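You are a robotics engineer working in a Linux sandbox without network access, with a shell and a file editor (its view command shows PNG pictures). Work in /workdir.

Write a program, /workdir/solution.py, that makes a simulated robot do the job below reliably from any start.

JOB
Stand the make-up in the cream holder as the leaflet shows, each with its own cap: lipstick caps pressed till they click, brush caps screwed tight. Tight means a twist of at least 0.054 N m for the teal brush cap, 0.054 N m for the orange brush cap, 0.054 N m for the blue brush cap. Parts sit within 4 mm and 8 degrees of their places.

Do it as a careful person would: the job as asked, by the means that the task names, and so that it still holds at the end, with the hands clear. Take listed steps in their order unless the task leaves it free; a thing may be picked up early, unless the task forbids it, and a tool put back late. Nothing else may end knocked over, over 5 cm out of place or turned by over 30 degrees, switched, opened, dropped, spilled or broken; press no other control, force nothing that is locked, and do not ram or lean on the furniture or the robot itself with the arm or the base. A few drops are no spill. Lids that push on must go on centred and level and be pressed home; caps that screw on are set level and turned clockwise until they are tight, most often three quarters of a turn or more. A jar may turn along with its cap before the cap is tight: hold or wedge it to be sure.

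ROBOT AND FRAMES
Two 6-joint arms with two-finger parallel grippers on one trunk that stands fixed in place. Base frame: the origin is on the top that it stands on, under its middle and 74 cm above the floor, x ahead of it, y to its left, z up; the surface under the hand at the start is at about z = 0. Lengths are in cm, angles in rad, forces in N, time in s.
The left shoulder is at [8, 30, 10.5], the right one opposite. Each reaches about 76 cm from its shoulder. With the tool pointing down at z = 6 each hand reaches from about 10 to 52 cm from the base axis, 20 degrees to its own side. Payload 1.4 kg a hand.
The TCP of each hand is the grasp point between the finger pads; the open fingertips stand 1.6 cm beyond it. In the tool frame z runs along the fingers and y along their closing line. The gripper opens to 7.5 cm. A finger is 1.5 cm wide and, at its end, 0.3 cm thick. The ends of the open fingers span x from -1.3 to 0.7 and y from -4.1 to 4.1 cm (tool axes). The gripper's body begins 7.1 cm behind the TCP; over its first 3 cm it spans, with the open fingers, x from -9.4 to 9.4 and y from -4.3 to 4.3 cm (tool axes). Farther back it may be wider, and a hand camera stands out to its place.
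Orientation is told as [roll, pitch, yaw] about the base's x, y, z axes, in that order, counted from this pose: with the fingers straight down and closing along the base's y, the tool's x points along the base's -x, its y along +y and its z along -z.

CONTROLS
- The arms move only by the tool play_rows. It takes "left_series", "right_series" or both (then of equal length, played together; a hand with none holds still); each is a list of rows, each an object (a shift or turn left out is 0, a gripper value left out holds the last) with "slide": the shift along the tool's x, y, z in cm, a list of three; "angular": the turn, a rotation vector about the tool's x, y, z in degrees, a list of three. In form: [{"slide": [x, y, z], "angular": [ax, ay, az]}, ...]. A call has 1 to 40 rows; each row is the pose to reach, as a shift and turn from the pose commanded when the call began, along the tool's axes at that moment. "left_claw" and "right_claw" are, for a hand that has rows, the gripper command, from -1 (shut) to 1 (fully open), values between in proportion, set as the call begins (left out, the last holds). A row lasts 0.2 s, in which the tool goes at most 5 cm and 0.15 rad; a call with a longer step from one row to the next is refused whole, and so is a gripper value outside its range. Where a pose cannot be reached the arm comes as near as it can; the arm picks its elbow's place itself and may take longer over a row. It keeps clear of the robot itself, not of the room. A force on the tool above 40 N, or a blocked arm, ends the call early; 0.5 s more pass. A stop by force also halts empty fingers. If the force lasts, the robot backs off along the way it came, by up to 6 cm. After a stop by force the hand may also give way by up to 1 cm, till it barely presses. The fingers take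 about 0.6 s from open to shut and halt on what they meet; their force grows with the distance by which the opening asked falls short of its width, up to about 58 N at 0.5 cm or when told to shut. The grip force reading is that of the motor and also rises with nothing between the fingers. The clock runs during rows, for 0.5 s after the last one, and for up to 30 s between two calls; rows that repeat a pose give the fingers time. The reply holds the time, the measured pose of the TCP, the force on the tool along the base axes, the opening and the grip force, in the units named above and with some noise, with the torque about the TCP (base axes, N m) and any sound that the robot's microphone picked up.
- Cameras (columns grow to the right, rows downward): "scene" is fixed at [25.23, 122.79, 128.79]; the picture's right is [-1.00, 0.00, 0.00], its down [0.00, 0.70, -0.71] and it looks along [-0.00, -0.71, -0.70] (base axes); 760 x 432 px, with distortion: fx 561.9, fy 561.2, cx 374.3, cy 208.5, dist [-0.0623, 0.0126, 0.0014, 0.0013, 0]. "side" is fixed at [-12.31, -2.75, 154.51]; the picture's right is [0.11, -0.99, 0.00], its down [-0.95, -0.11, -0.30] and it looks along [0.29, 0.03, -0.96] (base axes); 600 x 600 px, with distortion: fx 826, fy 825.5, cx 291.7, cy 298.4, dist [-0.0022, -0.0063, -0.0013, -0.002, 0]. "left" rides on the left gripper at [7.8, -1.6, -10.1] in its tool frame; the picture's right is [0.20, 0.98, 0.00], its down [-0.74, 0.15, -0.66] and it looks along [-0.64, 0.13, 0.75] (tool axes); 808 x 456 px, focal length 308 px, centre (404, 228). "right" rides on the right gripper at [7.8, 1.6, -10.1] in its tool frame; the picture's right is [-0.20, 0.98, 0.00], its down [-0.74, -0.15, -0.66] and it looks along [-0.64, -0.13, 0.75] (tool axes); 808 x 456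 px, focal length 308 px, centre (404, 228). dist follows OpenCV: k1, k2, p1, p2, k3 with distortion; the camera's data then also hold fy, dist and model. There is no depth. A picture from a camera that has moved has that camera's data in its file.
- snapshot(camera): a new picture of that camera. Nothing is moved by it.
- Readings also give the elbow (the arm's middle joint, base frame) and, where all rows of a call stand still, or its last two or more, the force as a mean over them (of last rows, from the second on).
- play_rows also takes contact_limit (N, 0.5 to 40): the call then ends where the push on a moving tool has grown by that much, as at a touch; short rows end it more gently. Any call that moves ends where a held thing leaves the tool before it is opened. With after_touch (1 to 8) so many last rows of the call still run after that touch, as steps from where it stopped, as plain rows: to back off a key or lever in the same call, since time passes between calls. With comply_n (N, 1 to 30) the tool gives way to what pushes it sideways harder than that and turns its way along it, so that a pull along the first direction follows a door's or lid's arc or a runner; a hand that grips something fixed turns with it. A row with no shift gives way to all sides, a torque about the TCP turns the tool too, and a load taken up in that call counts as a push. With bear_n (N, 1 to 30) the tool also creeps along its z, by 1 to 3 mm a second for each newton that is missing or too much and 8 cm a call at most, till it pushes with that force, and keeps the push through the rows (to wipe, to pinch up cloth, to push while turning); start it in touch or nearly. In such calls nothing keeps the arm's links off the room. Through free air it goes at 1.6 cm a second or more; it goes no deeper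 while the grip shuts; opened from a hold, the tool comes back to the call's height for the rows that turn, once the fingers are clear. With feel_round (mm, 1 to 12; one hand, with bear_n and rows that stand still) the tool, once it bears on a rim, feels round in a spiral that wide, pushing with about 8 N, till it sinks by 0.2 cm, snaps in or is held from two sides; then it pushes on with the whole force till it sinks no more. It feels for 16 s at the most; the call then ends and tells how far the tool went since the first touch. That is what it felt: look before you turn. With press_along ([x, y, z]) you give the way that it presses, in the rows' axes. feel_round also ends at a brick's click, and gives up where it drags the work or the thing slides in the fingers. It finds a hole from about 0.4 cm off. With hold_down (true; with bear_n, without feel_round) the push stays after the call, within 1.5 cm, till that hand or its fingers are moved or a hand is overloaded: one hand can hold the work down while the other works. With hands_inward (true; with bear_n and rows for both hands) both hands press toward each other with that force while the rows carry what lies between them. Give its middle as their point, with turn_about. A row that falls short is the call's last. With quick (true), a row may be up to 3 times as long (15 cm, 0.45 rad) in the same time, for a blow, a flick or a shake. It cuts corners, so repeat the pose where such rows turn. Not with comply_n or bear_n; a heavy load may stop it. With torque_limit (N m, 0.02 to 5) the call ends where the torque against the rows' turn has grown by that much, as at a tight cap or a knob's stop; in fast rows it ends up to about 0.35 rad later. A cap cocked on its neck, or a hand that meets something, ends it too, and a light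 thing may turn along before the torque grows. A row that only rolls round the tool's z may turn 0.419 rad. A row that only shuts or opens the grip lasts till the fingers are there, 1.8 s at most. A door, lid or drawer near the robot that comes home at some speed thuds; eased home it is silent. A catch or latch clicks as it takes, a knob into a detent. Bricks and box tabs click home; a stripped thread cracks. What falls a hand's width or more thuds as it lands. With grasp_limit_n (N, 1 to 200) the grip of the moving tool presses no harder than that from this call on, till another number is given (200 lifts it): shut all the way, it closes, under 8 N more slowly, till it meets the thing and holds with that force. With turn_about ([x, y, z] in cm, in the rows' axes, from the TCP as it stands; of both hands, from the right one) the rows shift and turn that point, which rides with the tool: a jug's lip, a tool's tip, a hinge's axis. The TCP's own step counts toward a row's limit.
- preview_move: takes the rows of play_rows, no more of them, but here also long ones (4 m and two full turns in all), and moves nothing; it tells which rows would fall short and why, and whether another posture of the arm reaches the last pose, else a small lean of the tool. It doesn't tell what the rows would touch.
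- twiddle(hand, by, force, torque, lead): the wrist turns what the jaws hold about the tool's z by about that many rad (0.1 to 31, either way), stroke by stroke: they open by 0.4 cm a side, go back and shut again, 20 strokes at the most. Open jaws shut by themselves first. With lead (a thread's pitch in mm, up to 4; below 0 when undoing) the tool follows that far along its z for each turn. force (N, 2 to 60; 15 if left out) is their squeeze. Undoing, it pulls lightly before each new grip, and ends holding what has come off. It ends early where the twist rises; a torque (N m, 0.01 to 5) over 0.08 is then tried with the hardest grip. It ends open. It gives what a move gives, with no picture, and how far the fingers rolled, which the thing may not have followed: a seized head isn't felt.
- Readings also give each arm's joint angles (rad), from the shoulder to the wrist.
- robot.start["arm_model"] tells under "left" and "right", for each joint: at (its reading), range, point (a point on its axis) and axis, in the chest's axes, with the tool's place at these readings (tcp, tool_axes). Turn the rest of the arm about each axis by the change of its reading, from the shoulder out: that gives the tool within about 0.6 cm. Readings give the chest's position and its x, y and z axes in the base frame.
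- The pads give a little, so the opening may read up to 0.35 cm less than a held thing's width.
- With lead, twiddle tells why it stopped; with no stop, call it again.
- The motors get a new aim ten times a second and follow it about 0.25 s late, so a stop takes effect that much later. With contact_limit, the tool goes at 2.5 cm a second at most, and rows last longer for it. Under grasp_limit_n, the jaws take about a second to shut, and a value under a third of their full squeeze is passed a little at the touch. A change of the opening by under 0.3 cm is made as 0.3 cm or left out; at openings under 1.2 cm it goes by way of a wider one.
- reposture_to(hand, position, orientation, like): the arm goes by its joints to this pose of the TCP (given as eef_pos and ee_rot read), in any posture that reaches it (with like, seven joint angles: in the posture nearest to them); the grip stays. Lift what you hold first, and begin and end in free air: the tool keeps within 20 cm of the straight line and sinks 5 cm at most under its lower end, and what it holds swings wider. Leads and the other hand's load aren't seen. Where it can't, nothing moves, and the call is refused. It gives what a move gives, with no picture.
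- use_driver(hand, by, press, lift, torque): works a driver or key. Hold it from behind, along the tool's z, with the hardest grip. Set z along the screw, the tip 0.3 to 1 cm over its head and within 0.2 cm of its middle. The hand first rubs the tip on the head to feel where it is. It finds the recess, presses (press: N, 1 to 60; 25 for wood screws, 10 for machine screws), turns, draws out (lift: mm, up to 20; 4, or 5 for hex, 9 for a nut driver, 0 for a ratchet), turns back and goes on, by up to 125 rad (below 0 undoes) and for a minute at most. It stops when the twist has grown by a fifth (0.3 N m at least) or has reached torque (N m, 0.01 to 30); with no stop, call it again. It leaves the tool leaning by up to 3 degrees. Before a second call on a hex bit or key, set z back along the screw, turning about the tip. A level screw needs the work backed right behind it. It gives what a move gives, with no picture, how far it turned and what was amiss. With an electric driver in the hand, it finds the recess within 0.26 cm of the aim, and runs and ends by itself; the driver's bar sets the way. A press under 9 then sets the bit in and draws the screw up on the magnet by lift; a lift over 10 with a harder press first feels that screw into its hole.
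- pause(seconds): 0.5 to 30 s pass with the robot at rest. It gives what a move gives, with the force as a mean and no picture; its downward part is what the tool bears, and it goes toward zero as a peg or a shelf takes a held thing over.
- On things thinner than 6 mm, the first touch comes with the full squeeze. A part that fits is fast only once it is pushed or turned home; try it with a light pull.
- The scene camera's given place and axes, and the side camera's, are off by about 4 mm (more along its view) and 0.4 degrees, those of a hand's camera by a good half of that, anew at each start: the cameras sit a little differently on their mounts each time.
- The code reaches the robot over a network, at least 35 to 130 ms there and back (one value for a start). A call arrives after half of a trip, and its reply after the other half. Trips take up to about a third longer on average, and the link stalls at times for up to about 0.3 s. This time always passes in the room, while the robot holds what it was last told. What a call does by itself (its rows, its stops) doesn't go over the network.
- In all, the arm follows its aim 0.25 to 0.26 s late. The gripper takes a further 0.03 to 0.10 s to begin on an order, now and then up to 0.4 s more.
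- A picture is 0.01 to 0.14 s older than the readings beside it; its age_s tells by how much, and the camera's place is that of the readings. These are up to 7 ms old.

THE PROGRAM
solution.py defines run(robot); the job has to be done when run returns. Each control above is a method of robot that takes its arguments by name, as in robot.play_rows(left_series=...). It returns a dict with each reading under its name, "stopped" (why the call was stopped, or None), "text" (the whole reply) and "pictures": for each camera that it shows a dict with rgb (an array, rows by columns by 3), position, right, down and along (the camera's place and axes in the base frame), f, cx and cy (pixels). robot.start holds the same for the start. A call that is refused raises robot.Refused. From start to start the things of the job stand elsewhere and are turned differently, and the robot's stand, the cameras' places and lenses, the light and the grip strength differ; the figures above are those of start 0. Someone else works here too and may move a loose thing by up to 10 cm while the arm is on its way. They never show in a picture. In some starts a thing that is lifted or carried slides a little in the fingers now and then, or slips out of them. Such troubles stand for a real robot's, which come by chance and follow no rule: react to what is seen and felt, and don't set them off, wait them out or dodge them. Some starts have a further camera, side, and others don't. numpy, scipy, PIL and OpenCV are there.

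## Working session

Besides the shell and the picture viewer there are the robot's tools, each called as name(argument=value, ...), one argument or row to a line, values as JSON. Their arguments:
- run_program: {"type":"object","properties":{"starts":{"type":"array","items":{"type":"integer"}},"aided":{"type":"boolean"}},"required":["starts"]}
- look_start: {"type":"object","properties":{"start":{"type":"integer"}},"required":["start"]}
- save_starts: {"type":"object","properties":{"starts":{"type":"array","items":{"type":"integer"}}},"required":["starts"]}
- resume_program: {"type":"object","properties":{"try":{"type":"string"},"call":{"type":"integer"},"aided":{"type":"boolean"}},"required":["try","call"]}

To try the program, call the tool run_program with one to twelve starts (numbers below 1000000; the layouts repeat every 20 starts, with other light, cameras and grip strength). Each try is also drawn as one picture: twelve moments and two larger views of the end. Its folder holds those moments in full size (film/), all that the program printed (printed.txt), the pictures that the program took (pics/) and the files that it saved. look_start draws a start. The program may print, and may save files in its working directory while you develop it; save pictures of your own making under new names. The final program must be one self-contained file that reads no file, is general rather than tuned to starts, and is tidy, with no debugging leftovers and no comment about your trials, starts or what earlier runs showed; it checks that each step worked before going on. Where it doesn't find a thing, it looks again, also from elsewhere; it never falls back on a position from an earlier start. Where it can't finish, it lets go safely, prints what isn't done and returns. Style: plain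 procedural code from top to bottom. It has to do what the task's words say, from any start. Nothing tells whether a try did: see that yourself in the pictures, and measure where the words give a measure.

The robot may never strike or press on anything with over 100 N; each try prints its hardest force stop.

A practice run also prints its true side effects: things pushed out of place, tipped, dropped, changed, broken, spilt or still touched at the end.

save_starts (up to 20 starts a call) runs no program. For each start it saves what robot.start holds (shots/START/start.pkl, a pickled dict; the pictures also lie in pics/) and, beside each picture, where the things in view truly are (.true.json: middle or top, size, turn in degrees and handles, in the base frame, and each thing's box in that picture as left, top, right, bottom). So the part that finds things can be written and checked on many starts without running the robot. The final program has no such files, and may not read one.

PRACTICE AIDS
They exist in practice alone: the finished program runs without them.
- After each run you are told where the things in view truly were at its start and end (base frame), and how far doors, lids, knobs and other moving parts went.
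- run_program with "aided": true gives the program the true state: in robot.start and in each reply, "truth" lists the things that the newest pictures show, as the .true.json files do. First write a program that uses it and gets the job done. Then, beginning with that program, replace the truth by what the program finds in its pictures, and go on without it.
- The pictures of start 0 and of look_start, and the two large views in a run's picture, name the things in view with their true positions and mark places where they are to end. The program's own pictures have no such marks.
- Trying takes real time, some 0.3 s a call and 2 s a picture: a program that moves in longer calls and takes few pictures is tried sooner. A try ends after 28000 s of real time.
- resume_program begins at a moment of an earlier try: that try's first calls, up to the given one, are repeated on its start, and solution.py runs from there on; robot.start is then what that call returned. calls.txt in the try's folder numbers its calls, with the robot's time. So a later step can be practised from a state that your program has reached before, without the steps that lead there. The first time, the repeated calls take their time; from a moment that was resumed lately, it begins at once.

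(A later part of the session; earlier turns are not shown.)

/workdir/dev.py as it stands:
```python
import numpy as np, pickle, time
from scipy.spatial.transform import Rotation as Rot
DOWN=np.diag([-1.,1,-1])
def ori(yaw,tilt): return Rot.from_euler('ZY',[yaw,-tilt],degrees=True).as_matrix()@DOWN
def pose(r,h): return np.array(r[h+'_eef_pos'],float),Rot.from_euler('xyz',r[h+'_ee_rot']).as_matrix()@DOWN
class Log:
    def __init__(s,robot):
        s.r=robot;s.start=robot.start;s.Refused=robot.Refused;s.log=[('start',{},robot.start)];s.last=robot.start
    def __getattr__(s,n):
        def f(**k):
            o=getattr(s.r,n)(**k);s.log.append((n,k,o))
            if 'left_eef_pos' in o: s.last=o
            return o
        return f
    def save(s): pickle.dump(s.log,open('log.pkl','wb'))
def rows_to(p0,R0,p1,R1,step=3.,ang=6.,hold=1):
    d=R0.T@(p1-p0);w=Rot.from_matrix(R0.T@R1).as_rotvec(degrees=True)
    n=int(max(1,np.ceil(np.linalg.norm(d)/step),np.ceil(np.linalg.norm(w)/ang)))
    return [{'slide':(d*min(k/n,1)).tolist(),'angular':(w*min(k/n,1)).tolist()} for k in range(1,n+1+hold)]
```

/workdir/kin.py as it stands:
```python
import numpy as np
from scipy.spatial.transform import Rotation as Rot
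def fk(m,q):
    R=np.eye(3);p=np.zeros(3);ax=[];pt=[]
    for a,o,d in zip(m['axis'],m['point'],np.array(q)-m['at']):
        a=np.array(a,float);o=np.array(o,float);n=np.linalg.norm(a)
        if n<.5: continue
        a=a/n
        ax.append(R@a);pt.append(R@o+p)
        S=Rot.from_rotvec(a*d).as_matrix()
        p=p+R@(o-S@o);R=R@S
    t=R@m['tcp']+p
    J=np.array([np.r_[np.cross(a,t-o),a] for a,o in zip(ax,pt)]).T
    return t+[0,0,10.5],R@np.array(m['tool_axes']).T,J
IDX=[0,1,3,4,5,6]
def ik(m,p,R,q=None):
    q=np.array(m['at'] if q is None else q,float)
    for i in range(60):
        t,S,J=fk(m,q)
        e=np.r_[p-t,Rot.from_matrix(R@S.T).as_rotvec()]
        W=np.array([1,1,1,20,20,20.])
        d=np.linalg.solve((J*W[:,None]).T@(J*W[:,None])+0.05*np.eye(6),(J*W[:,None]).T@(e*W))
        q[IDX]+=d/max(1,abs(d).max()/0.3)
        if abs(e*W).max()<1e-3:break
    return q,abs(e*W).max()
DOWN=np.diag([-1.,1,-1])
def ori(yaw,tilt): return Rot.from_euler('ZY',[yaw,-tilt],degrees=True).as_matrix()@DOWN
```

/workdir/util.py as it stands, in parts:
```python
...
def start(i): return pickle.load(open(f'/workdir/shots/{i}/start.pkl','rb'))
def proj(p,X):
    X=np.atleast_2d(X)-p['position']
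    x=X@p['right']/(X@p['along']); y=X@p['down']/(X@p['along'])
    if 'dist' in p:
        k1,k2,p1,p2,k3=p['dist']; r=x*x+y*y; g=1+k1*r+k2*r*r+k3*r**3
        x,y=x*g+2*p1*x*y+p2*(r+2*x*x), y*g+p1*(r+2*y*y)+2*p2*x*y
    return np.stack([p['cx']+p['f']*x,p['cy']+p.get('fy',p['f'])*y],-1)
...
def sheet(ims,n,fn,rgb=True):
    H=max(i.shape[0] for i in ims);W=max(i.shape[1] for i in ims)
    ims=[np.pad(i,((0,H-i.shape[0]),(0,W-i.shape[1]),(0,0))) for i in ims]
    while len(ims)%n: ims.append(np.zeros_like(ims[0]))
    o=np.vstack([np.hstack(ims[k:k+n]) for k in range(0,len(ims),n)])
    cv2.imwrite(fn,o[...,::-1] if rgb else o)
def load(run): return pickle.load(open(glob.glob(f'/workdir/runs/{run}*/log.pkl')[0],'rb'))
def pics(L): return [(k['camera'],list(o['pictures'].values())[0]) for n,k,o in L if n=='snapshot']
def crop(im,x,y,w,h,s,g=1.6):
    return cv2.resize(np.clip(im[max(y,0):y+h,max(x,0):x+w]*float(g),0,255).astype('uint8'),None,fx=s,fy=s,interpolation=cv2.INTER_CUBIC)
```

View /workdir/v/a.png

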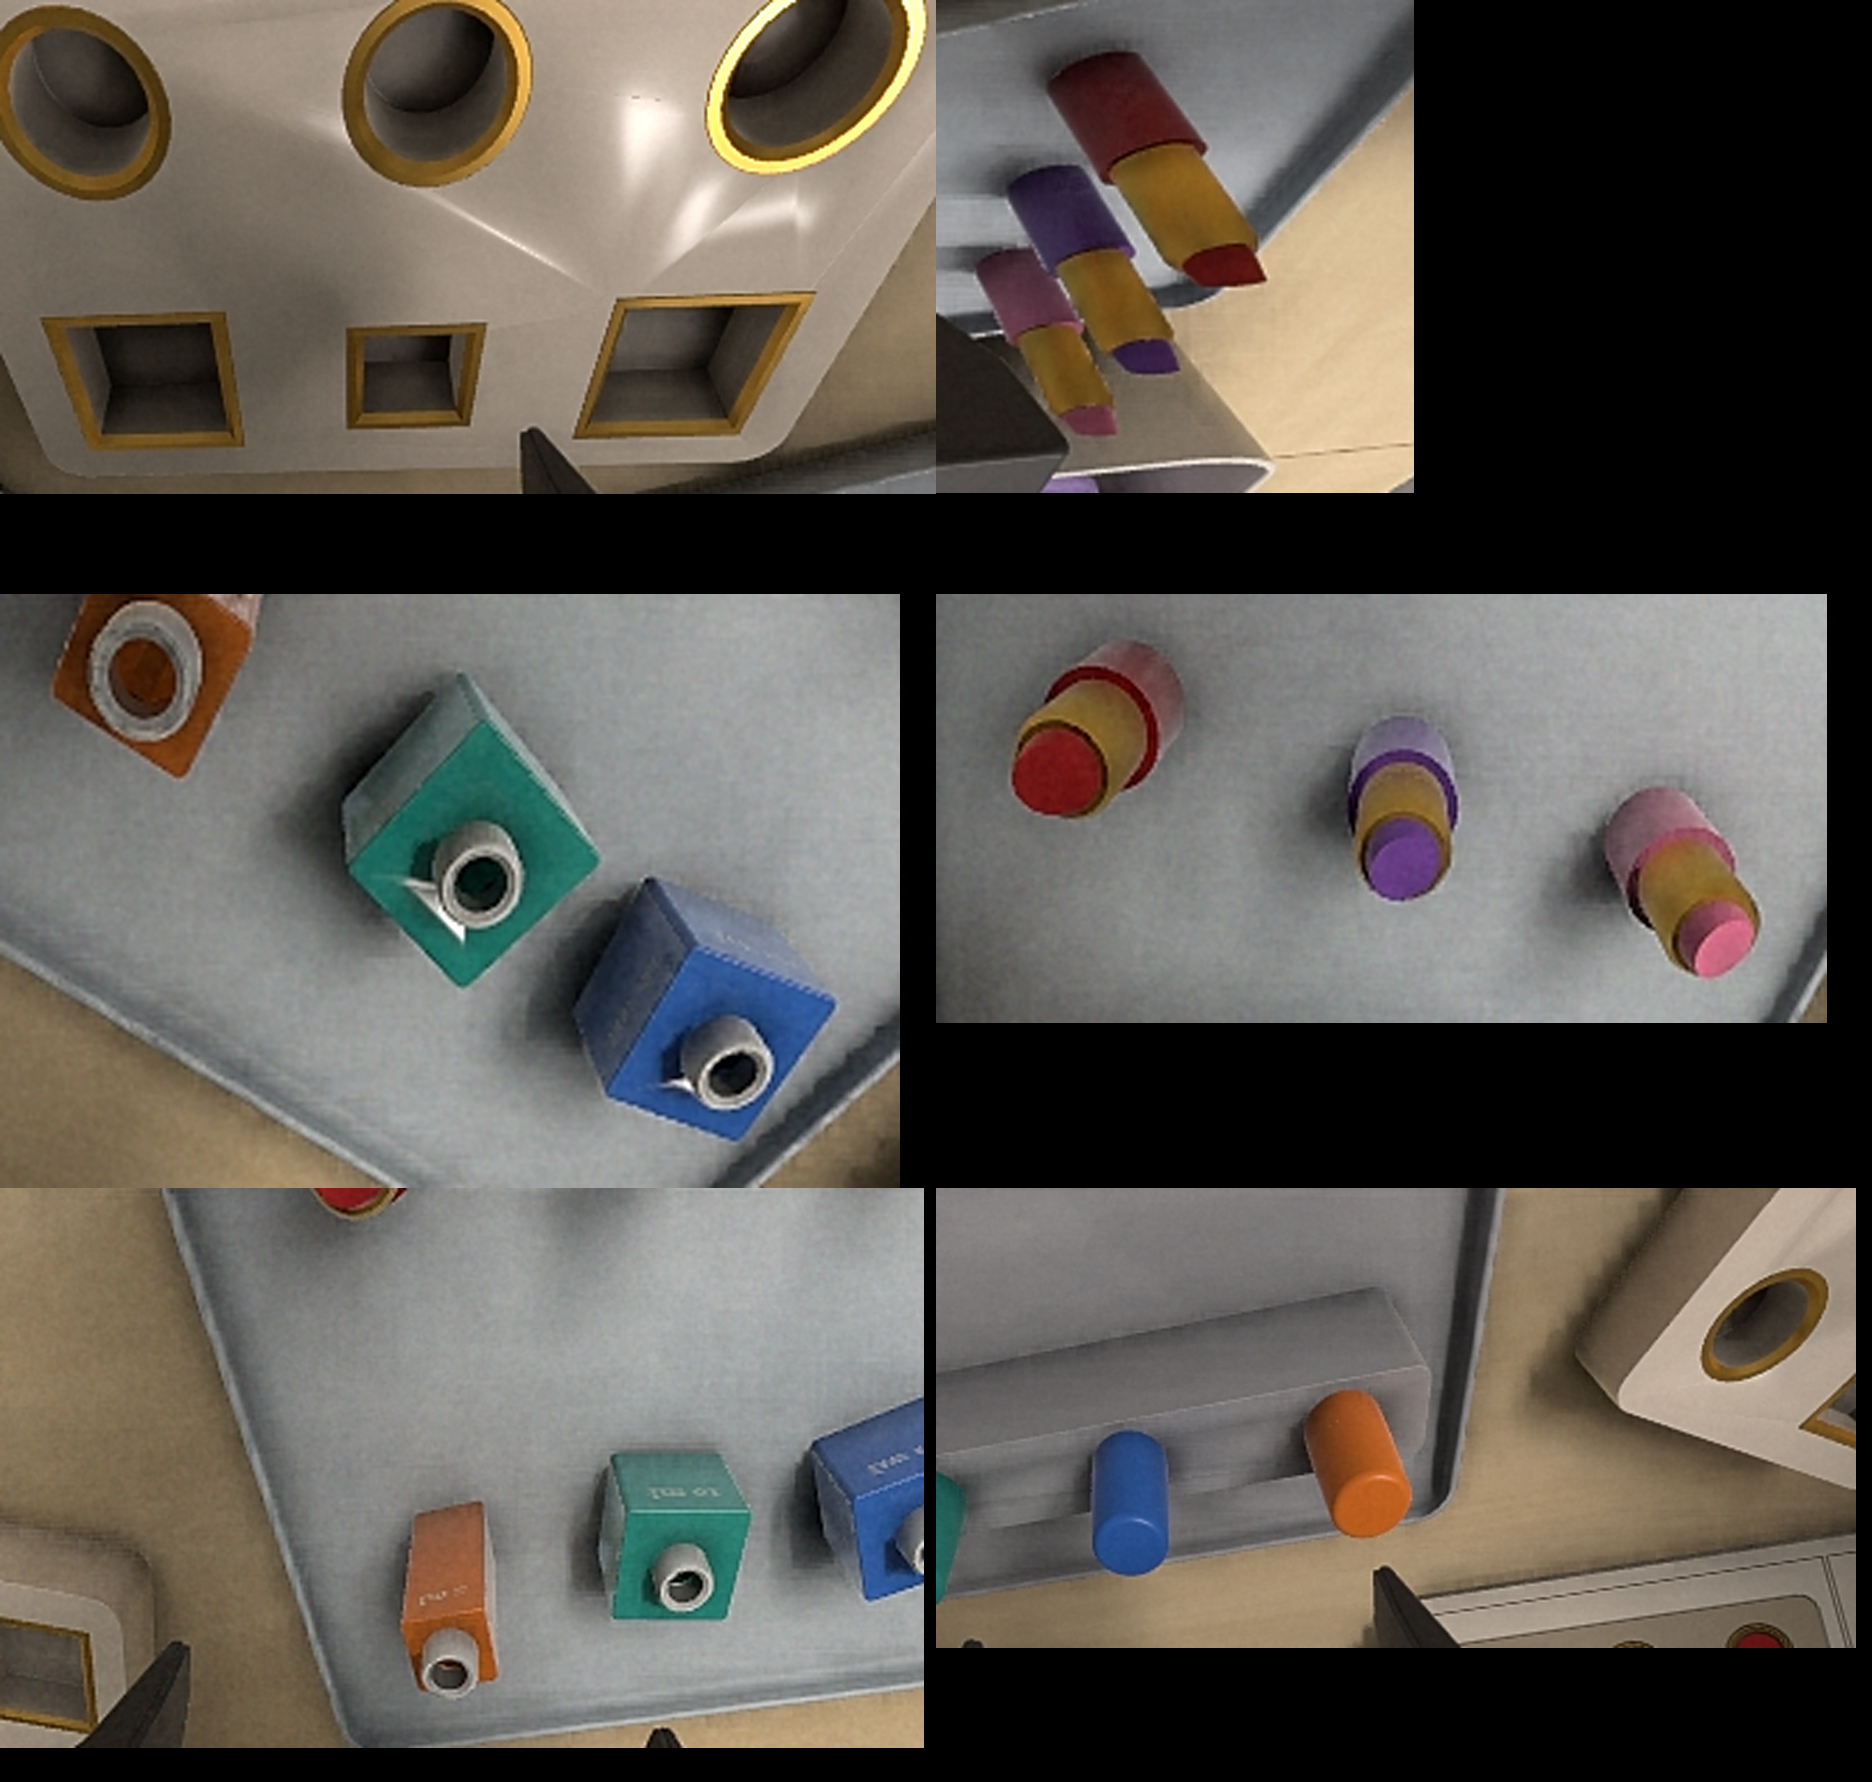

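```bash
cd /workdir; python3 -c "
from util import *
P=pics(load('004'))
def rect(p,c,yaw,z,W=11,H=8,s=25):
    xs=np.arange(-W,W,1/s);ys=np.arange(H,-H,-1/s);X,Y=np.meshgrid(xs,ys);a=np.radians(yaw)
    Q=np.stack([c[0]+X*np.cos(a)-Y*np.sin(a),c[1]+X*np.sin(a)+Y*np.cos(a),X*0+z],-1)
    uv=proj(p,Q.reshape(-1,3)).reshape(*X.shape,2).astype('float32')
    o=np.clip(cv2.remap(p['rgb'],uv[...,0],uv[...,1],cv2.INTER_CUBIC)*1.5,0,255).astype('uint8')
    cv2.rectangle(o,(int((W-8.25)*s),int((H-5.25)*s)),(int((W+8.25)*s),int((H+5.25)*s)),(0,255,0),1)
    for x in (-5.4,0,5.4):
        for y in (-2.5,2.5): cv2.drawMarker(o,(int((W+x)*s),int((H-y)*s)),(0,255,0),0,10)
    return o
sheet([rect(p,(38.4,1.2),-27,3) for p in [start(0)['pictures']['side']]+[P[i][1] for i in (1,6,7,17,18)]],3,'v/a.png')
"
```

```text
(no output)
```

View /workdir/v/a.png

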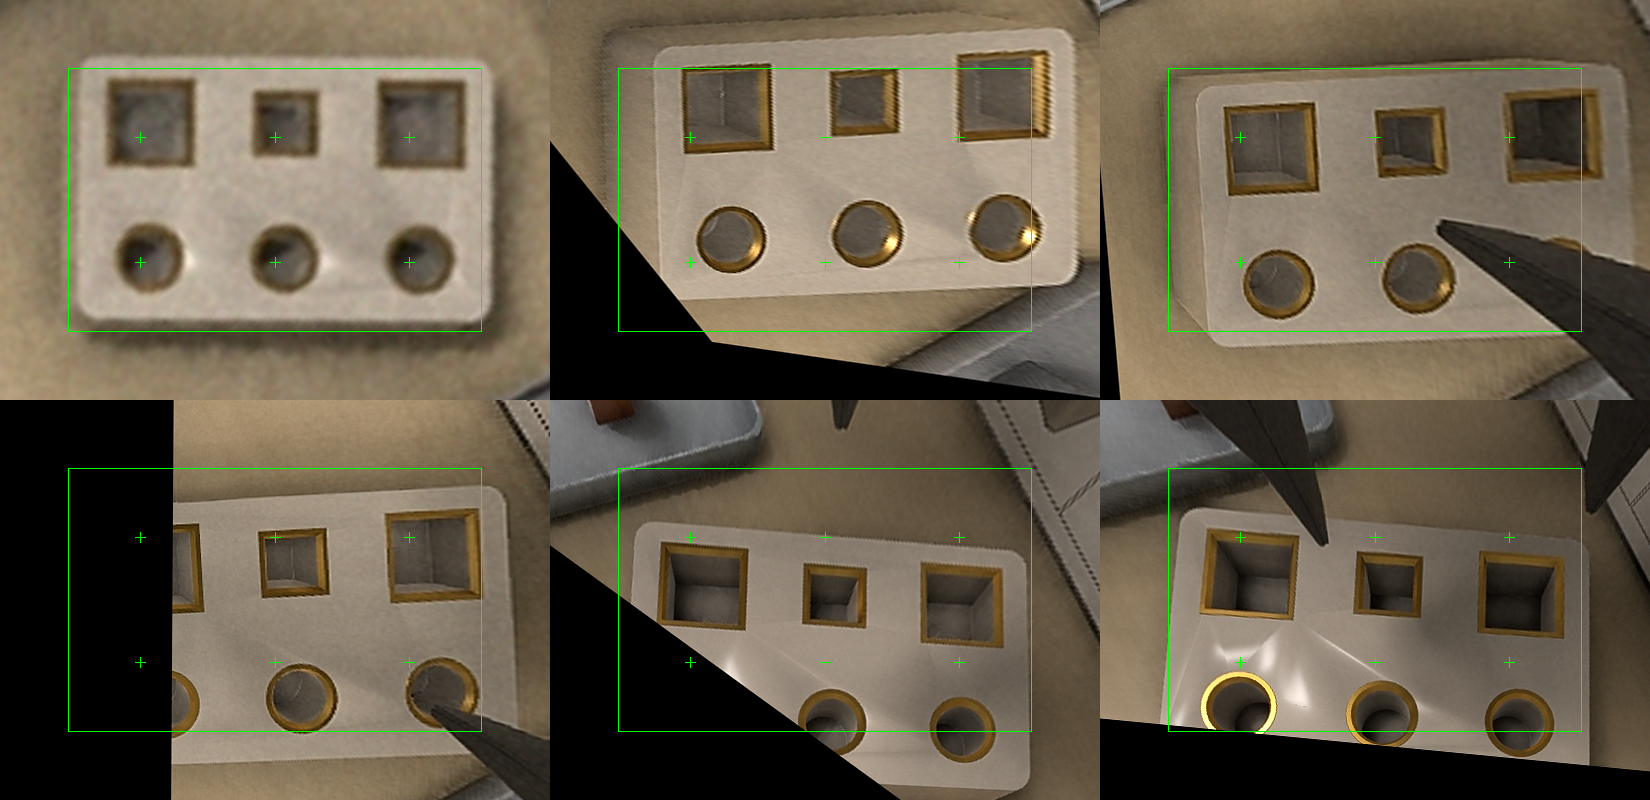

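```bash
cd /workdir; cat > colstat.py <<'E'
from util import *
ids=sorted(map(int,os.listdir('shots')))
def chroma(v):
    f=np.log(v+6.); return np.stack([(f[...,0]-f[...,1]),(f[...,0]+f[...,1])/2-f[...,2]],-1)*[0.866,1]
res={}
for i in ids:
    s=start(i)
    for c in ('left','right'):
        im=s['pictures'][c]['rgb'].astype(float)
        g=im[385:450,230:560].reshape(-1,3).mean(0) if c=='left' else im[385:450,250:580].reshape(-1,3).mean(0)
        res.setdefault('grip',[]).append(np.r_[chroma(g),g.mean(),np.median(im)])
        ch=chroma(cv2.GaussianBlur(im,(0,0),1))-chroma(g)
        for t in json.load(open(f'shots/{i}/pics/000_{c}.true.json'))['things']:
            l,tp,r,b=t['box']
            if (r-l)*(b-tp)<900 or tp<1 and 'tray' not in t['name'] and 'shirt' not in t['name'] and 'holder' not in t['name']: continue
            v=ch[tp:b,l:r].reshape(-1,2);n=np.linalg.norm(v,axis=1)
            if 'tray' in t['name'] or 'holder' in t['name']: k=n>-1
            else: k=n>np.percentile(n,70)
            m=np.median(v[k],0)
            res.setdefault(t['name'],[]).append([np.degrees(np.arctan2(m[1],m[0])),np.linalg.norm(m)])
for n,v in res.items():
    v=np.array(v);print(n,len(v),np.percentile(v,[0,10,50,90,100],axis=0).T.round(2).tolist())
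E
python3 colstat.py; python3 -c "
from util import *
P=[p['rgb'] for c,p in pics(load('004'))]
print(P[18][150,300:335].tolist())
print(P[18][115:135,345].tolist())
print(P[13][125,485:525].tolist())
"
```

```text
[[63, 58, 52], [63, 57, 50], [64, 58, 50], [65, 58, 52], [65, 60, 52], [64, 59, 52], [65, 59, 52], [65, 58, 51], [64, 58, 51], [65, 60, 53], [63, 58, 51], [63, 58, 51], [63, 57, 51], [64, 59, 53], [67, 61, 52], [60, 50, 36], [58, 45, 22], [61, 45, 17], [62, 44, 14], [64, 46, 15], [64, 46, 15], [64, 46, 18], [65, 49, 27], [55, 45, 31], [44, 38, 31], [40, 35, 31], [41, 37, 31], [37, 33, 28], [34, 30, 26], [33, 29, 25], [31, 27, 23], [30, 28, 24], [14, 12, 9], [7, 5, 3], [8, 7, 5]]
[[68, 62, 55], [69, 63, 56], [68, 63, 56], [68, 62, 55], [69, 62, 54], [68, 59, 46], [51, 38, 17], [61, 45, 20], [61, 45, 22], [57, 46, 29], [17, 10, 1], [14, 11, 7], [15, 13, 10], [17, 15, 11], [19, 17, 13], [20, 18, 14], [21, 19, 16], [23, 20, 17], [24, 21, 18], [23, 21, 17]]
[[112, 58, 21], [115, 60, 23], [120, 62, 26], [121, 63, 28], [130, 71, 37], [136, 78, 45], [143, 87, 55], [152, 97, 65], [157, 101, 70], [157, 100, 70], [149, 92, 60], [141, 82, 50], [136, 76, 41], [131, 70, 32], [131, 70, 29], [130, 68, 27], [127, 66, 25], [121, 64, 27], [115, 68, 40], [106, 76, 61], [86, 74, 68], [78, 74, 73], [75, 72, 72], [73, 71, 70], [71, 70, 68], [72, 70, 68], [70, 69, 68], [68, 67, 66], [65, 63, 62], [62, 61, 60], [42, 41, 41], [22, 21, 21], [20, 20, 19], [20, 20, 19], [18, 18, 18], [19, 19, 18], [25, 25, 24], [24, 23, 23], [27, 26, 25], [61, 59, 58]]Traceback (most recent call last):
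  File "/workdir/colstat.py", line 14, in <module>
    l,tp,r,b=t['box']
             ~^^^^^^^
KeyError: 'box'
```

```bash
cd /workdir; sed -i "s/            l,tp,r,b=t\['box'\]/            if 'box' not in t: continue\n            l,tp,r,b=t['box']/" colstat.py; python3 colstat.py
```

```text
grip 80 [[-0.02, 0.0, 0.04, 0.06, 0.12], [-0.03, 0.0, 0.05, 0.11, 0.19], [14.64, 20.53, 26.18, 34.33, 41.38], [46.0, 60.0, 70.0, 88.0, 100.0]]
cream make-up holder 36 [[68.2, 69.62, 71.28, 72.83, 73.73], [0.06, 0.09, 0.2, 0.23, 0.24]]
teal nail varnish 20 [[-153.4, -153.1, -152.05, -151.37, -150.59], [0.69, 0.75, 0.79, 0.94, 1.13]]
blue nail varnish 27 [[-122.48, -122.08, -120.27, -118.69, -117.63], [0.84, 0.86, 0.98, 1.11, 1.12]]
blue make-up tray 25 [[-128.96, -126.94, -125.03, -122.62, -121.25], [0.09, 0.09, 0.1, 0.12, 0.13]]
teal brush cap 39 [[-152.15, -151.92, -151.56, -151.06, -150.46], [0.91, 0.95, 1.02, 1.08, 1.13]]
orange brush cap 30 [[47.58, 64.49, 65.08, 66.0, 66.38], [0.24, 1.1, 1.13, 1.18, 1.2]]
blue brush cap 34 [[-121.86, -121.6, -120.69, -119.99, -119.64], [0.93, 0.97, 1.01, 1.08, 1.12]]
grey cap tray 38 [[-120.11, -118.51, -115.64, -113.56, -112.28], [0.05, 0.06, 0.07, 0.08, 0.09]]
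folded pink t-shirt 8 [[-0.16, 0.81, 4.6, 6.28, 6.58], [0.23, 0.23, 0.24, 0.25, 0.25]]
orange lip gloss 17 [[55.96, 56.94, 62.88, 64.18, 64.93], [0.59, 0.63, 0.91, 1.0, 1.09]]
purple pyjama t-shirt 16 [[-70.76, -70.03, -68.55, -67.1, -66.81], [0.35, 0.35, 0.37, 0.38, 0.39]]
pink lipstick cap 1 [[2.06, 2.06, 2.06, 2.06, 2.06], [0.47, 0.47, 0.47, 0.47, 0.47]]
folded green t-shirt 2 [[3.06, 3.33, 4.4, 5.47, 5.74], [0.24, 0.24, 0.24, 0.25, 0.25]]
```

```bash
cd /workdir; cat > vis0.py <<'E'
import numpy as np,cv2
from scipy.spatial.transform import Rotation as Rot
from scipy.optimize import least_squares
from util import *
def rv(w): return Rot.from_rotvec(w).as_matrix()
def chroma(v):
    f=np.log(v+6.); return np.stack([(f[...,0]-f[...,1])*.866,(f[...,0]+f[...,1])/2-f[...,2]],-1)
def prep(p):
    im=p['rgb'].astype('float32');g=im[400:450,260:550].reshape(-1,3).mean(0)
    im=im*(g.mean()/g)*(70/np.median(im))
    return im.astype('float32')
def pj(Rc,pc,X):
    v=(X-pc)@Rc; return 308.3*v[:,:2]/v[:,2:]+[403.5,227.5]
def camof(p): return np.stack([p['right'],p['down'],p['along']],1),np.array(p['position'])
def circ(c,r,z,n):
    a=(np.arange(n)+.5)*2*np.pi/n;u=np.stack([np.cos(a),np.sin(a),0*a],1)
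    return u*r+[c[0],c[1],z],np.stack([-u[:,1],u[:,0],0*a],1),-u
def sq(c,hx,hy,z,n,m=.15):
    P=[];T=[];D=[]
    for u,h,w in (([1,0,0],hx,hy),([0,1,0],hy,hx),([-1,0,0],hx,hy),([0,-1,0],hy,hx)):
        u=np.array(u,float);t=np.cross([0,0,1],u);s=np.linspace(-w+m,w-m,n)
        P.append(u*h+s[:,None]*t+[c[0],c[1],z]);T.append(np.tile(t,(n,1)));D.append(np.tile(-u,(n,1)))
    return np.vstack(P),np.vstack(T),np.vstack(D)
def rims(g):
    px,y1,y2,b,s,r=g[:6]
    o=[sq((x,y1),h,h,3,10) for x,h in ((-px,b),(0,s),(px,b))]+[circ((x,y2),r,3,32) for x in (-px,0,px)]
    return [np.vstack(a) for a in zip(*o)]
def normals(Rc,pc,P,T,D):
    u=pj(Rc,pc,P);t=pj(Rc,pc,P+.01*T)-u;t/=np.linalg.norm(t,axis=1)[:,None];n=t[:,::-1]*[1,-1]
    n*=np.sign(((pj(Rc,pc,P+.01*D)-u)*n).sum(1))[:,None]
    return u,t,n
def profiles(im,u,t,n,R):
    s=np.arange(-R-2,R+2.01,.5);o=0
    for k in (-1,0,1):
        q=(u[:,None]+s[None,:,None]*n[:,None]+k*t[:,None]).astype('float32')
        o=o+cv2.remap(im,q[...,0],q[...,1],cv2.INTER_CUBIC,borderMode=cv2.BORDER_REPLICATE)/3
    return s,np.maximum(o,0)
def gold(im,u,t,n,R):
    s,o=profiles(im,u,t,n,R)
    c=chroma(o)@[0.17,0.98]
    g=c[:,4:]-c[:,:-4];s=s[2:-2]
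    g=g*(c[:,:-4]<.3)
    k=g[:,1:-1].argmax(1)+1;i=np.arange(len(u))
    ok=(g[i,k]>.2)&(u[:,0]>4)&(u[:,0]<803)&(u[:,1]>4)&(u[:,1]<450)
    w=np.maximum(g-.5*g[i,k][:,None],0)*(abs(s[None]-s[k][:,None])<2.1)
    return (w*s).sum(1)/(w.sum(1)+1e-9),ok
def findholder(im,Rc,pc):
    c=chroma(cv2.GaussianBlur(im,(0,0),.7));h=np.degrees(np.arctan2(c[...,1],c[...,0]));n=np.linalg.norm(c,axis=2)
    return ((abs(h-78)<10)&(n>.45)).astype('float32')
def fitholder(p,c,yaw,g,init=None):
    im=prep(p);Rc,pc=camof(p);Rh=rv([0,0,np.radians(yaw)]);ph=np.array([c[0],c[1],0])
    P,T,D=rims(g);P=P@Rh.T+ph;T=T@Rh.T;D=D@Rh.T
    def cam(x): return rv(x[:3])@Rc,rv(x[:3])@(pc-ph)+ph+x[3:]
    if init is None:
        m=cv2.GaussianBlur(findholder(im,Rc,pc),(0,0),3)
        rng=np.random.default_rng(0);mu=np.zeros(6);sd=np.array([.04,.04,.05,1.5,1.5,.6])
        for it in range(14):
            X=mu+sd*rng.standard_normal((1500 if it==0 else 300,6));sc=[]
            for x in X:
                u=pj(*cam(x),P+.1*D).astype('float32');sc.append(cv2.remap(m,u[None,:,0],u[None,:,1],1).sum())
            b=X[np.argsort(sc)[-12:]];mu=b.mean(0);sd=b.std(0)*.8+sd*.3
        x=mu
    else: x=init
    for R in (7,5,3,2,2):
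        u,t,n=normals(*cam(x),P,T,D);s,ok=gold(im,u,t,n,R);e=u+s[:,None]*n
        r=least_squares(lambda x:np.r_[((pj(*cam(x),P[ok])-e[ok])*n[ok]).sum(1),x*[3,3,3,.05,.05,.1]],x,loss='cauchy',f_scale=R/6);x=r.x
    ok2=ok.copy();ok2[ok]=abs(r.fun[:-6])<1
    return dict(x=x,cam=cam(x),ok=ok2,e=e,n=n,rms=np.sqrt((r.fun[:-6][abs(r.fun[:-6])<1]**2).mean()),Rh=Rh,ph=ph,camf=cam)
E
cat > t1.py <<'E'
from vis0 import *
P=pics(load('004'));g=[5.4,2.7,-2.7,1.75,1.3,1.37]
F=[]
for i in (0,1,2,3,6,7,8,9,11,12,14,15,16,17,18,19,20):
    f=fitholder(P[i][1],(38.4,1.2),-27,g);Rc,pc=camof(P[i][1])
    print(i,P[i][0],f['ok'].sum(),round(f['rms'],2),np.degrees(f['x'][:3]).round(1),(f['cam'][1]-pc).round(2))
    if f['ok'].sum()>130:F.append(f)
def res(v):
    o=[];Q=rims(v[:6])[0]
    for k,f in enumerate(F):
        X=Q@f['Rh'].T+f['ph'];o.append(((pj(*f['camf'](v[6+6*k:12+6*k]),X)-f['e'])*f['n']).sum(1)[f['ok']])
    return np.r_[np.concatenate(o),(v[0]-5.4)*1000,(v[1]+v[2])*1000]
r=least_squares(res,np.r_[g,np.concatenate([f['x'] for f in F])],loss='soft_l1',f_scale=.3);print(r.x[:6].round(3),np.std(r.fun))
E
time python3 t1.py
```

```text
0 left 108 0.25 [-1.4  1.3 -3.1] [-0.21  0.95  0.45]
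1 left 216 0.26 [-0.9  1.9 -3.3] [-0.11  1.11  0.36]
2 left 209 0.27 [-1.6  1.7 -3. ] [0.07 1.15 0.46]
3 left 216 0.26 [-1.6  1.9 -3. ] [0.08 1.15 0.45]
6 left 191 0.21 [ 0.5  1.8 -3.4] [0.62 1.39 0.17]
7 left 168 0.3 [ 0.8  1.8 -3.3] [0.85 1.58 0.19]
8 left 155 0.36 [ 0.8  2.2 -3.5] [0.63 1.76 0.22]
9 left 166 0.3 [ 0.5  2.  -3.6] [1.14 1.2  0.11]
11 right 102 0.16 [ 0.9 -5.7  2.1] [-0.53  0.08 -0.69]
12 right 145 0.15 [ 1.2 -5.6  2.1] [-0.57  0.14 -0.85]
14 right 200 0.2 [ 1.3 -5.4  2. ] [-0.4   0.59 -0.71]
15 right 158 0.16 [ 2.3 -5.1  2.1] [-0.56  0.63 -1.01]
16 right 216 0.14 [ 2.3 -4.9  2. ] [-0.46  0.98 -0.53]
17 right 172 0.16 [ 2.4 -4.8  1.9] [-0.52  1.11 -0.63]
18 right 175 0.38 [ 3.  -4.8  2.2] [-0.23  1.24 -0.88]
19 right 187 0.25 [ 2.7 -4.5  2.1] [-0.88  0.91 -0.71]
20 right 130 0.19 [ 1.2 -5.6  2.3] [-0.59  0.33 -0.72]
[ 5.4    2.702 -2.702  1.767  1.314  1.378] 0.17761448843311298
real	0m4.830s
user	0m5.417s
sys	0m0.220s
```

```bash
cd /workdir; cat > t2.py <<'E'
from vis0 import *
from kin import *
import dev
L=load('004');g=[5.4,2.7,-2.7,1.767,1.314,1.378]
S=L[0][2];D={'left':[],'right':[]}
for n,k,o in L:
    if 'left_eef_pos' in o: last=o
    if n=='snapshot':
        h=k['camera'];p=o['pictures'][h];f=fitholder(p,(38.4,1.2),-27,g)
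        t,R=dev.pose(last,h);Rc,pc=camof(p);q=np.array(last[h+'_joint angles'])
        tf,Rf,J=fk(S['arm_model'][h],q)
        M=(R.T@Rc,R.T@(pc-t))
        if f['ok'].sum()>100 and f['rms']<.4:
            Rt=f['cam'][0]@M[0].T;tt=f['cam'][1]-Rt@M[1]
            print(h,f['ok'].sum(),'mount',M[1].round(2),'fk',(tf-t).round(2),'err base',(tt-t).round(2),'tool',(R.T@(tt-t)).round(2),Rot.from_matrix(R.T@Rt).as_rotvec(degrees=True).round(1))
            D[h].append((f,q,t,R,M))
P=rims(g)[0]
for h in D:
  for mode in ('tool','joint','both'):
    def res(v):
        o=[]
        for f,q,t,R,M in D[h]:
            q2=q.copy();q2[IDX]+=v[:6]
            t0,R0,_=fk(S['arm_model'][h],q);t1,R1,_=fk(S['arm_model'][h],q2)
            R2=R1@R0.T@R;t2=t+t1-t0
            t2=t2+R2@v[9:12];R2=R2@rv(v[6:9])
            o.append(((pj(R2@M[0],t2+R2@M[1],P@f['Rh'].T+f['ph'])-f['e'])*f['n']).sum(1)[f['ok']])
        w={'tool':[1e5]*6+[1]*6,'joint':[1]*6+[3000]*3+[30]*3,'both':[100]*6+[10]*3+[1]*3}[mode]
        return np.r_[np.concatenate(o),v*w]
    r=least_squares(res,np.zeros(12));print(h,mode,np.degrees(r.x[:9]).round(1),r.x[9:].round(2),np.std(r.fun[:-12]).round(2))
E
time python3 t2.py
```

```text
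left 108 mount [  7.68  -1.68 -10.03] fk [0.03 0.02 0.  ] err base [-0.28  0.44  0.2 ] tool [ 0.27  0.43 -0.22] [2.  1.7 3. ]
left 216 mount [  7.73  -1.7  -10.04] fk [0.01 0.01 0.01] err base [-0.35  0.5   0.07] tool [ 0.34  0.5  -0.13] [1.5 1.9 3.1]
left 209 mount [  7.7   -1.7  -10.02] fk [ 0.04 -0.02 -0.01] err base [-0.17  0.53  0.26] tool [ 0.17  0.53 -0.26] [1.5 1.8 3. ]
left 216 mount [  7.71  -1.68 -10.03] fk [0.   0.01 0.03] err base [-0.22  0.52  0.22] tool [ 0.22  0.52 -0.21] [1.5 1.9 3. ]
left 120 mount [  7.69  -1.68 -10.09] fk [0.02 0.01 0.02] err base [-0.01  0.79  0.16] tool [ 0.32  0.71 -0.19] [1.6 1.6 3. ]
left 191 mount [  7.68  -1.7  -10.03] fk [ 0.03  0.01 -0.02] err base [ 0.09  0.96 -0.11] tool [ 0.48  0.85 -0.02] [1.5 1.8 3.1]
left 168 mount [  7.7   -1.69 -10.01] fk [ 0.03 -0.03  0.03] err base [ 0.31  1.18 -0.13] tool [ 0.53  1.11 -0.02] [1.4 2.  3.1]
left 158 mount [  7.7   -1.69 -10.03] fk [ 0.02 -0.03 -0.02] err base [ 0.15  1.28 -0.15] tool [0.33 1.26 0.06] [0.7 2.4 3.3]
left 177 mount [  7.7   -1.69 -10.07] fk [0.   0.01 0.03] err base [ 0.36  0.94 -0.12] tool [0.64 0.78 0.01] [2.  1.4 3.2]
left 174 mount [  7.69  -1.71 -10.03] fk [ 0.   -0.03  0.03] err base [-0.35  0.6   0.08] tool [ 0.33  0.6  -0.14] [1.1 2.2 3.4]
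right 102 mount [  7.79   1.74 -10.02] fk [0.01 0.   0.06] err base [0.3  0.55 0.21] tool [-0.34  0.55 -0.15] [-1.3 -5.8 -1.9]
right 145 mount [  7.8    1.73 -10.01] fk [0.01 0.   0.02] err base [0.33 0.62 0.04] tool [-0.34  0.62 -0.02] [-1.4 -5.6 -2. ]
right 200 mount [  7.8    1.69 -10.  ] fk [-0.03 -0.03 -0.02] err base [0.27 1.07 0.2 ] tool [-0.79  0.8  -0.1 ] [ 1.2 -5.4 -2.2]
right 158 mount [ 7.81  1.71 -9.99] fk [-0.01 -0.01  0.01] err base [ 0.18  1.28 -0.17] tool [-0.8   1.01  0.17] [ 0.6 -5.6 -2.1]
right 214 mount [  7.79   1.68 -10.  ] fk [ 0.01 -0.03  0.06] err base [-0.02  1.57  0.49] tool [-0.98  1.29 -0.25] [ 0.3 -5.4 -2.2]
right 172 mount [  7.8    1.66 -10.01] fk [0.02 0.   0.04] err base [-0.11  1.7   0.37] tool [-1.06  1.38 -0.11] [ 0.6 -5.4 -2.2]
right 174 mount [ 7.82  1.74 -9.99] fk [-0.05  0.01  0.  ] err base [0.12 1.87 0.04] tool [-1.78  0.54  0.27] [ 3.1 -4.2 -2.6]
right 187 mount [ 7.78  1.74 -9.98] fk [ 0.02 -0.01 -0.02] err base [-0.27  1.64  0.1 ] tool [-0.05  1.66 -0.09] [-2.4 -4.9 -1.9]
right 130 mount [  7.75   1.72 -10.01] fk [0.   0.02 0.01] err base [0.26 0.84 0.22] tool [-0.29  0.84 -0.19] [-1.6 -5.6 -2. ]
left tool [-0.   0.   0.   0.   0.  -0.   2.4  2.   2.9] [ 0.63  1.19 -0.36] 2.6
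left joint [-1.5  1.1 -1.4  2.6 -2.3 -4.4  0.   0.1 -0. ] [-0.06  0.38 -0.16] 1.35
left both [-1.2  1.2 -0.3  1.4 -1.5 -0.   0.8  0.5  4.3] [-0.18  0.7  -0.81] 1.28
right tool [ 0.  -0.  -0.  -0.  -0.   0.   0.3 -6.2 -2.2] [-0.55  1.12 -0.09] 8.91
right joint [ 2.2  0.3 -1.4 -2.5  0.6 -0.4 -0.1 -0.5  0. ] [ 0.42 -0.24  0.21] 2.14
right both [ 2.2 -0.6 -2.2 -1.3  0.5  0.9 -0.4 -2.1 -1.5] [ 0.59 -0.42  1.34] 1.68
real	0m6.075s
user	0m8.009s
sys	0m0.132s
```

```bash
cd /workdir; cat > t3.py <<'E'
from vis0 import *
import dev
ids=sorted(map(int,os.listdir('shots')))
for h in ('left','right'):
    A=[]
    for i in ids:
        s=start(i);p=s['pictures'][h];t,R=dev.pose(s,h);Rc,pc=camof(p)
        M=Rot.from_matrix(R.T@Rc)
        A.append(np.r_[R.T@(pc-t),M.as_rotvec(degrees=True)])
    A=np.array(A);print(h,A.mean(0).round(3),A.std(0).round(3));print(Rot.from_rotvec(A.mean(0)[3:],degrees=True).as_matrix().T.round(4))
ims=[]
for i in ids[:3]:
    s=start(i)
    for h in ('left','right'): ims.append(crop(s['pictures'][h]['rgb'],120,150,580,306,1.6,3.))
sheet(ims[:4],2,'v/a.png')
E
time python3 t3.py
```

```text
left [  7.701  -1.696 -10.029 -34.342 -27.957  74.689] [0.019 0.017 0.017 0.068 0.071 0.053]
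[[ 2.031e-01  9.792e-01  1.000e-04]
 [-7.386e-01  1.532e-01 -6.565e-01]
 [-6.429e-01  1.333e-01  7.543e-01]]
right [  7.79    1.71   -9.998 -29.502 -36.241  96.818] [0.016 0.016 0.016 0.072 0.076 0.055]
[[-0.2028  0.9792  0.    ]
 [-0.7385 -0.153  -0.6566]
 [-0.643  -0.1332  0.7542]]
real	0m0.806s
user	0m0.823s
sys	0m0.175s
```

View /workdir/v/a.png

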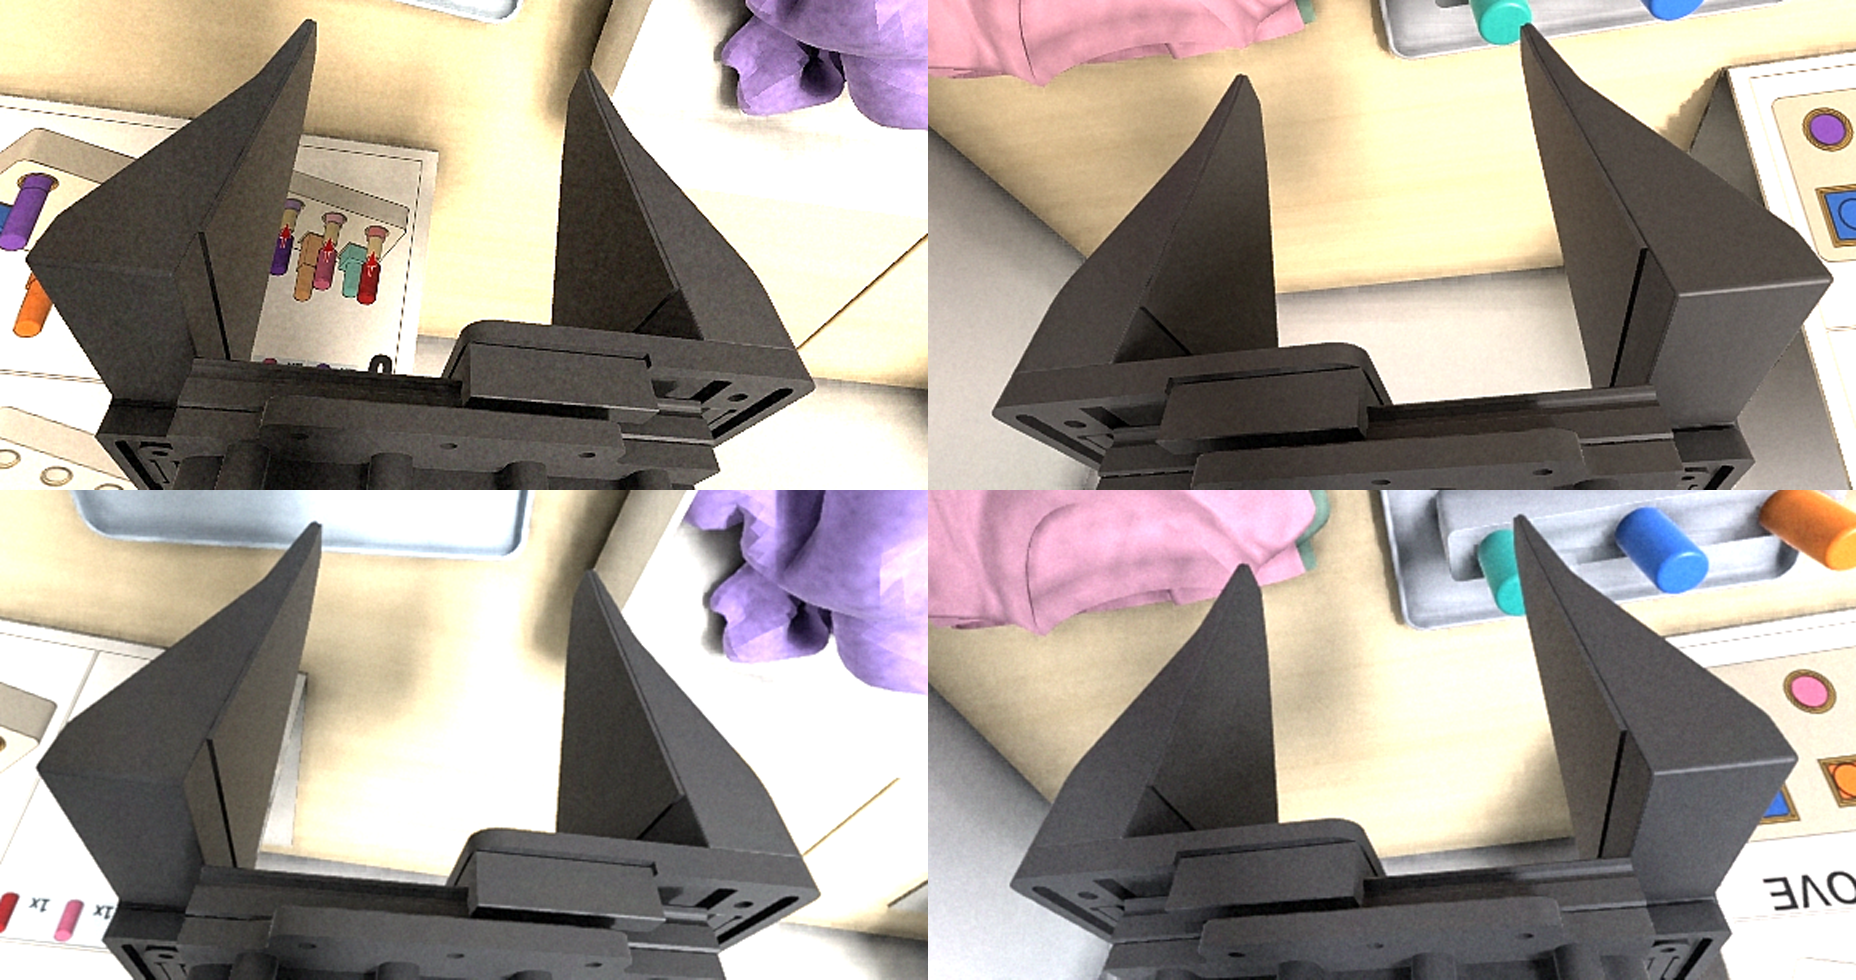

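```bash
cd /workdir; cat dev.py > solution.py; cat >> solution.py <<'E'
def run(robot):
    R=Log(robot)
    T={t['name']:t for t in R.start['truth']['things']} if isinstance(R.start['truth'],dict) else {t['name']:t for t in R.start['truth']}
    cmd={h:pose(R.start,h) for h in ('left','right')}
    def go(h,p,O,hold=1,**k):
        p=np.array(p,float)
        r=R.play_rows(**{h+'_series':rows_to(*cmd[h],p,O,hold=hold)},**k);cmd[h]=(p,O)
        return r
    def view(h,c,z,dyaw,tilt,back=0):
        b=np.array([6,30 if h=='left' else -30]);d=np.array(c[:2])-b;a=np.degrees(np.arctan2(d[1],d[0]))+dyaw
        u=np.array([np.cos(np.radians(a)),np.sin(np.radians(a))])
        return np.r_[np.array(c[:2])-back*u,z],ori(a,tilt)
    H=T['cream make-up holder']['centre']
    for h in ('left','right'):
        s=1 if h=='left' else -1
        go(h,[30,20*s,14],ori(-25*s,3))
        for w in (1,0.33,-0.2,-0.5,-1):
            go(h,*cmd[h],hold=4,**{h+'_claw':w});R.snapshot(camera=h)
        go(h,*cmd[h],**{h+'_claw':1})
        a,b=('purple lipstick','teal nail varnish') if h=='left' else ('red lipstick cap','blue brush cap')
        for n,z,dy,t,back in ((a,12,0,0,-1),(a,12,50,10,2),(b,12,-50,10,0),(b,13,0,8,-1),(b,13,-70*s,20,6)):
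            go(h,*view(h,T[n]['centre'],z,dy,t,back));R.snapshot(camera=h)
        p,O=view(h,H,12,0,15,1)
        for d,w in (([2,0,0],[0,0,0]),([-2,0,0],[0,0,0]),([0,2,0],[0,0,8]),([0,-2,0],[0,0,-8]),([0,0,2],[8,8,0]),([0,0,-1],[-8,-8,0])):
            go(h,p+d,Rot.from_rotvec(w,degrees=True).as_matrix()@O);go(h,p,O);R.snapshot(camera=h)
        for ax in range(3):
            for k in (1,2,3,4,5,6,5,4,3,2,1,0):
                r=go(h,p+np.eye(3)[ax]*k*.1,O);print(h,ax,k,(pose(r,h)[0]-p).round(2),Rot.from_matrix(pose(r,h)[1]@O.T).as_rotvec(degrees=True).round(1))
        go(h,[30,28*s,14],ori(0,3))
    R.save()
E
```

```text
(no output)
```

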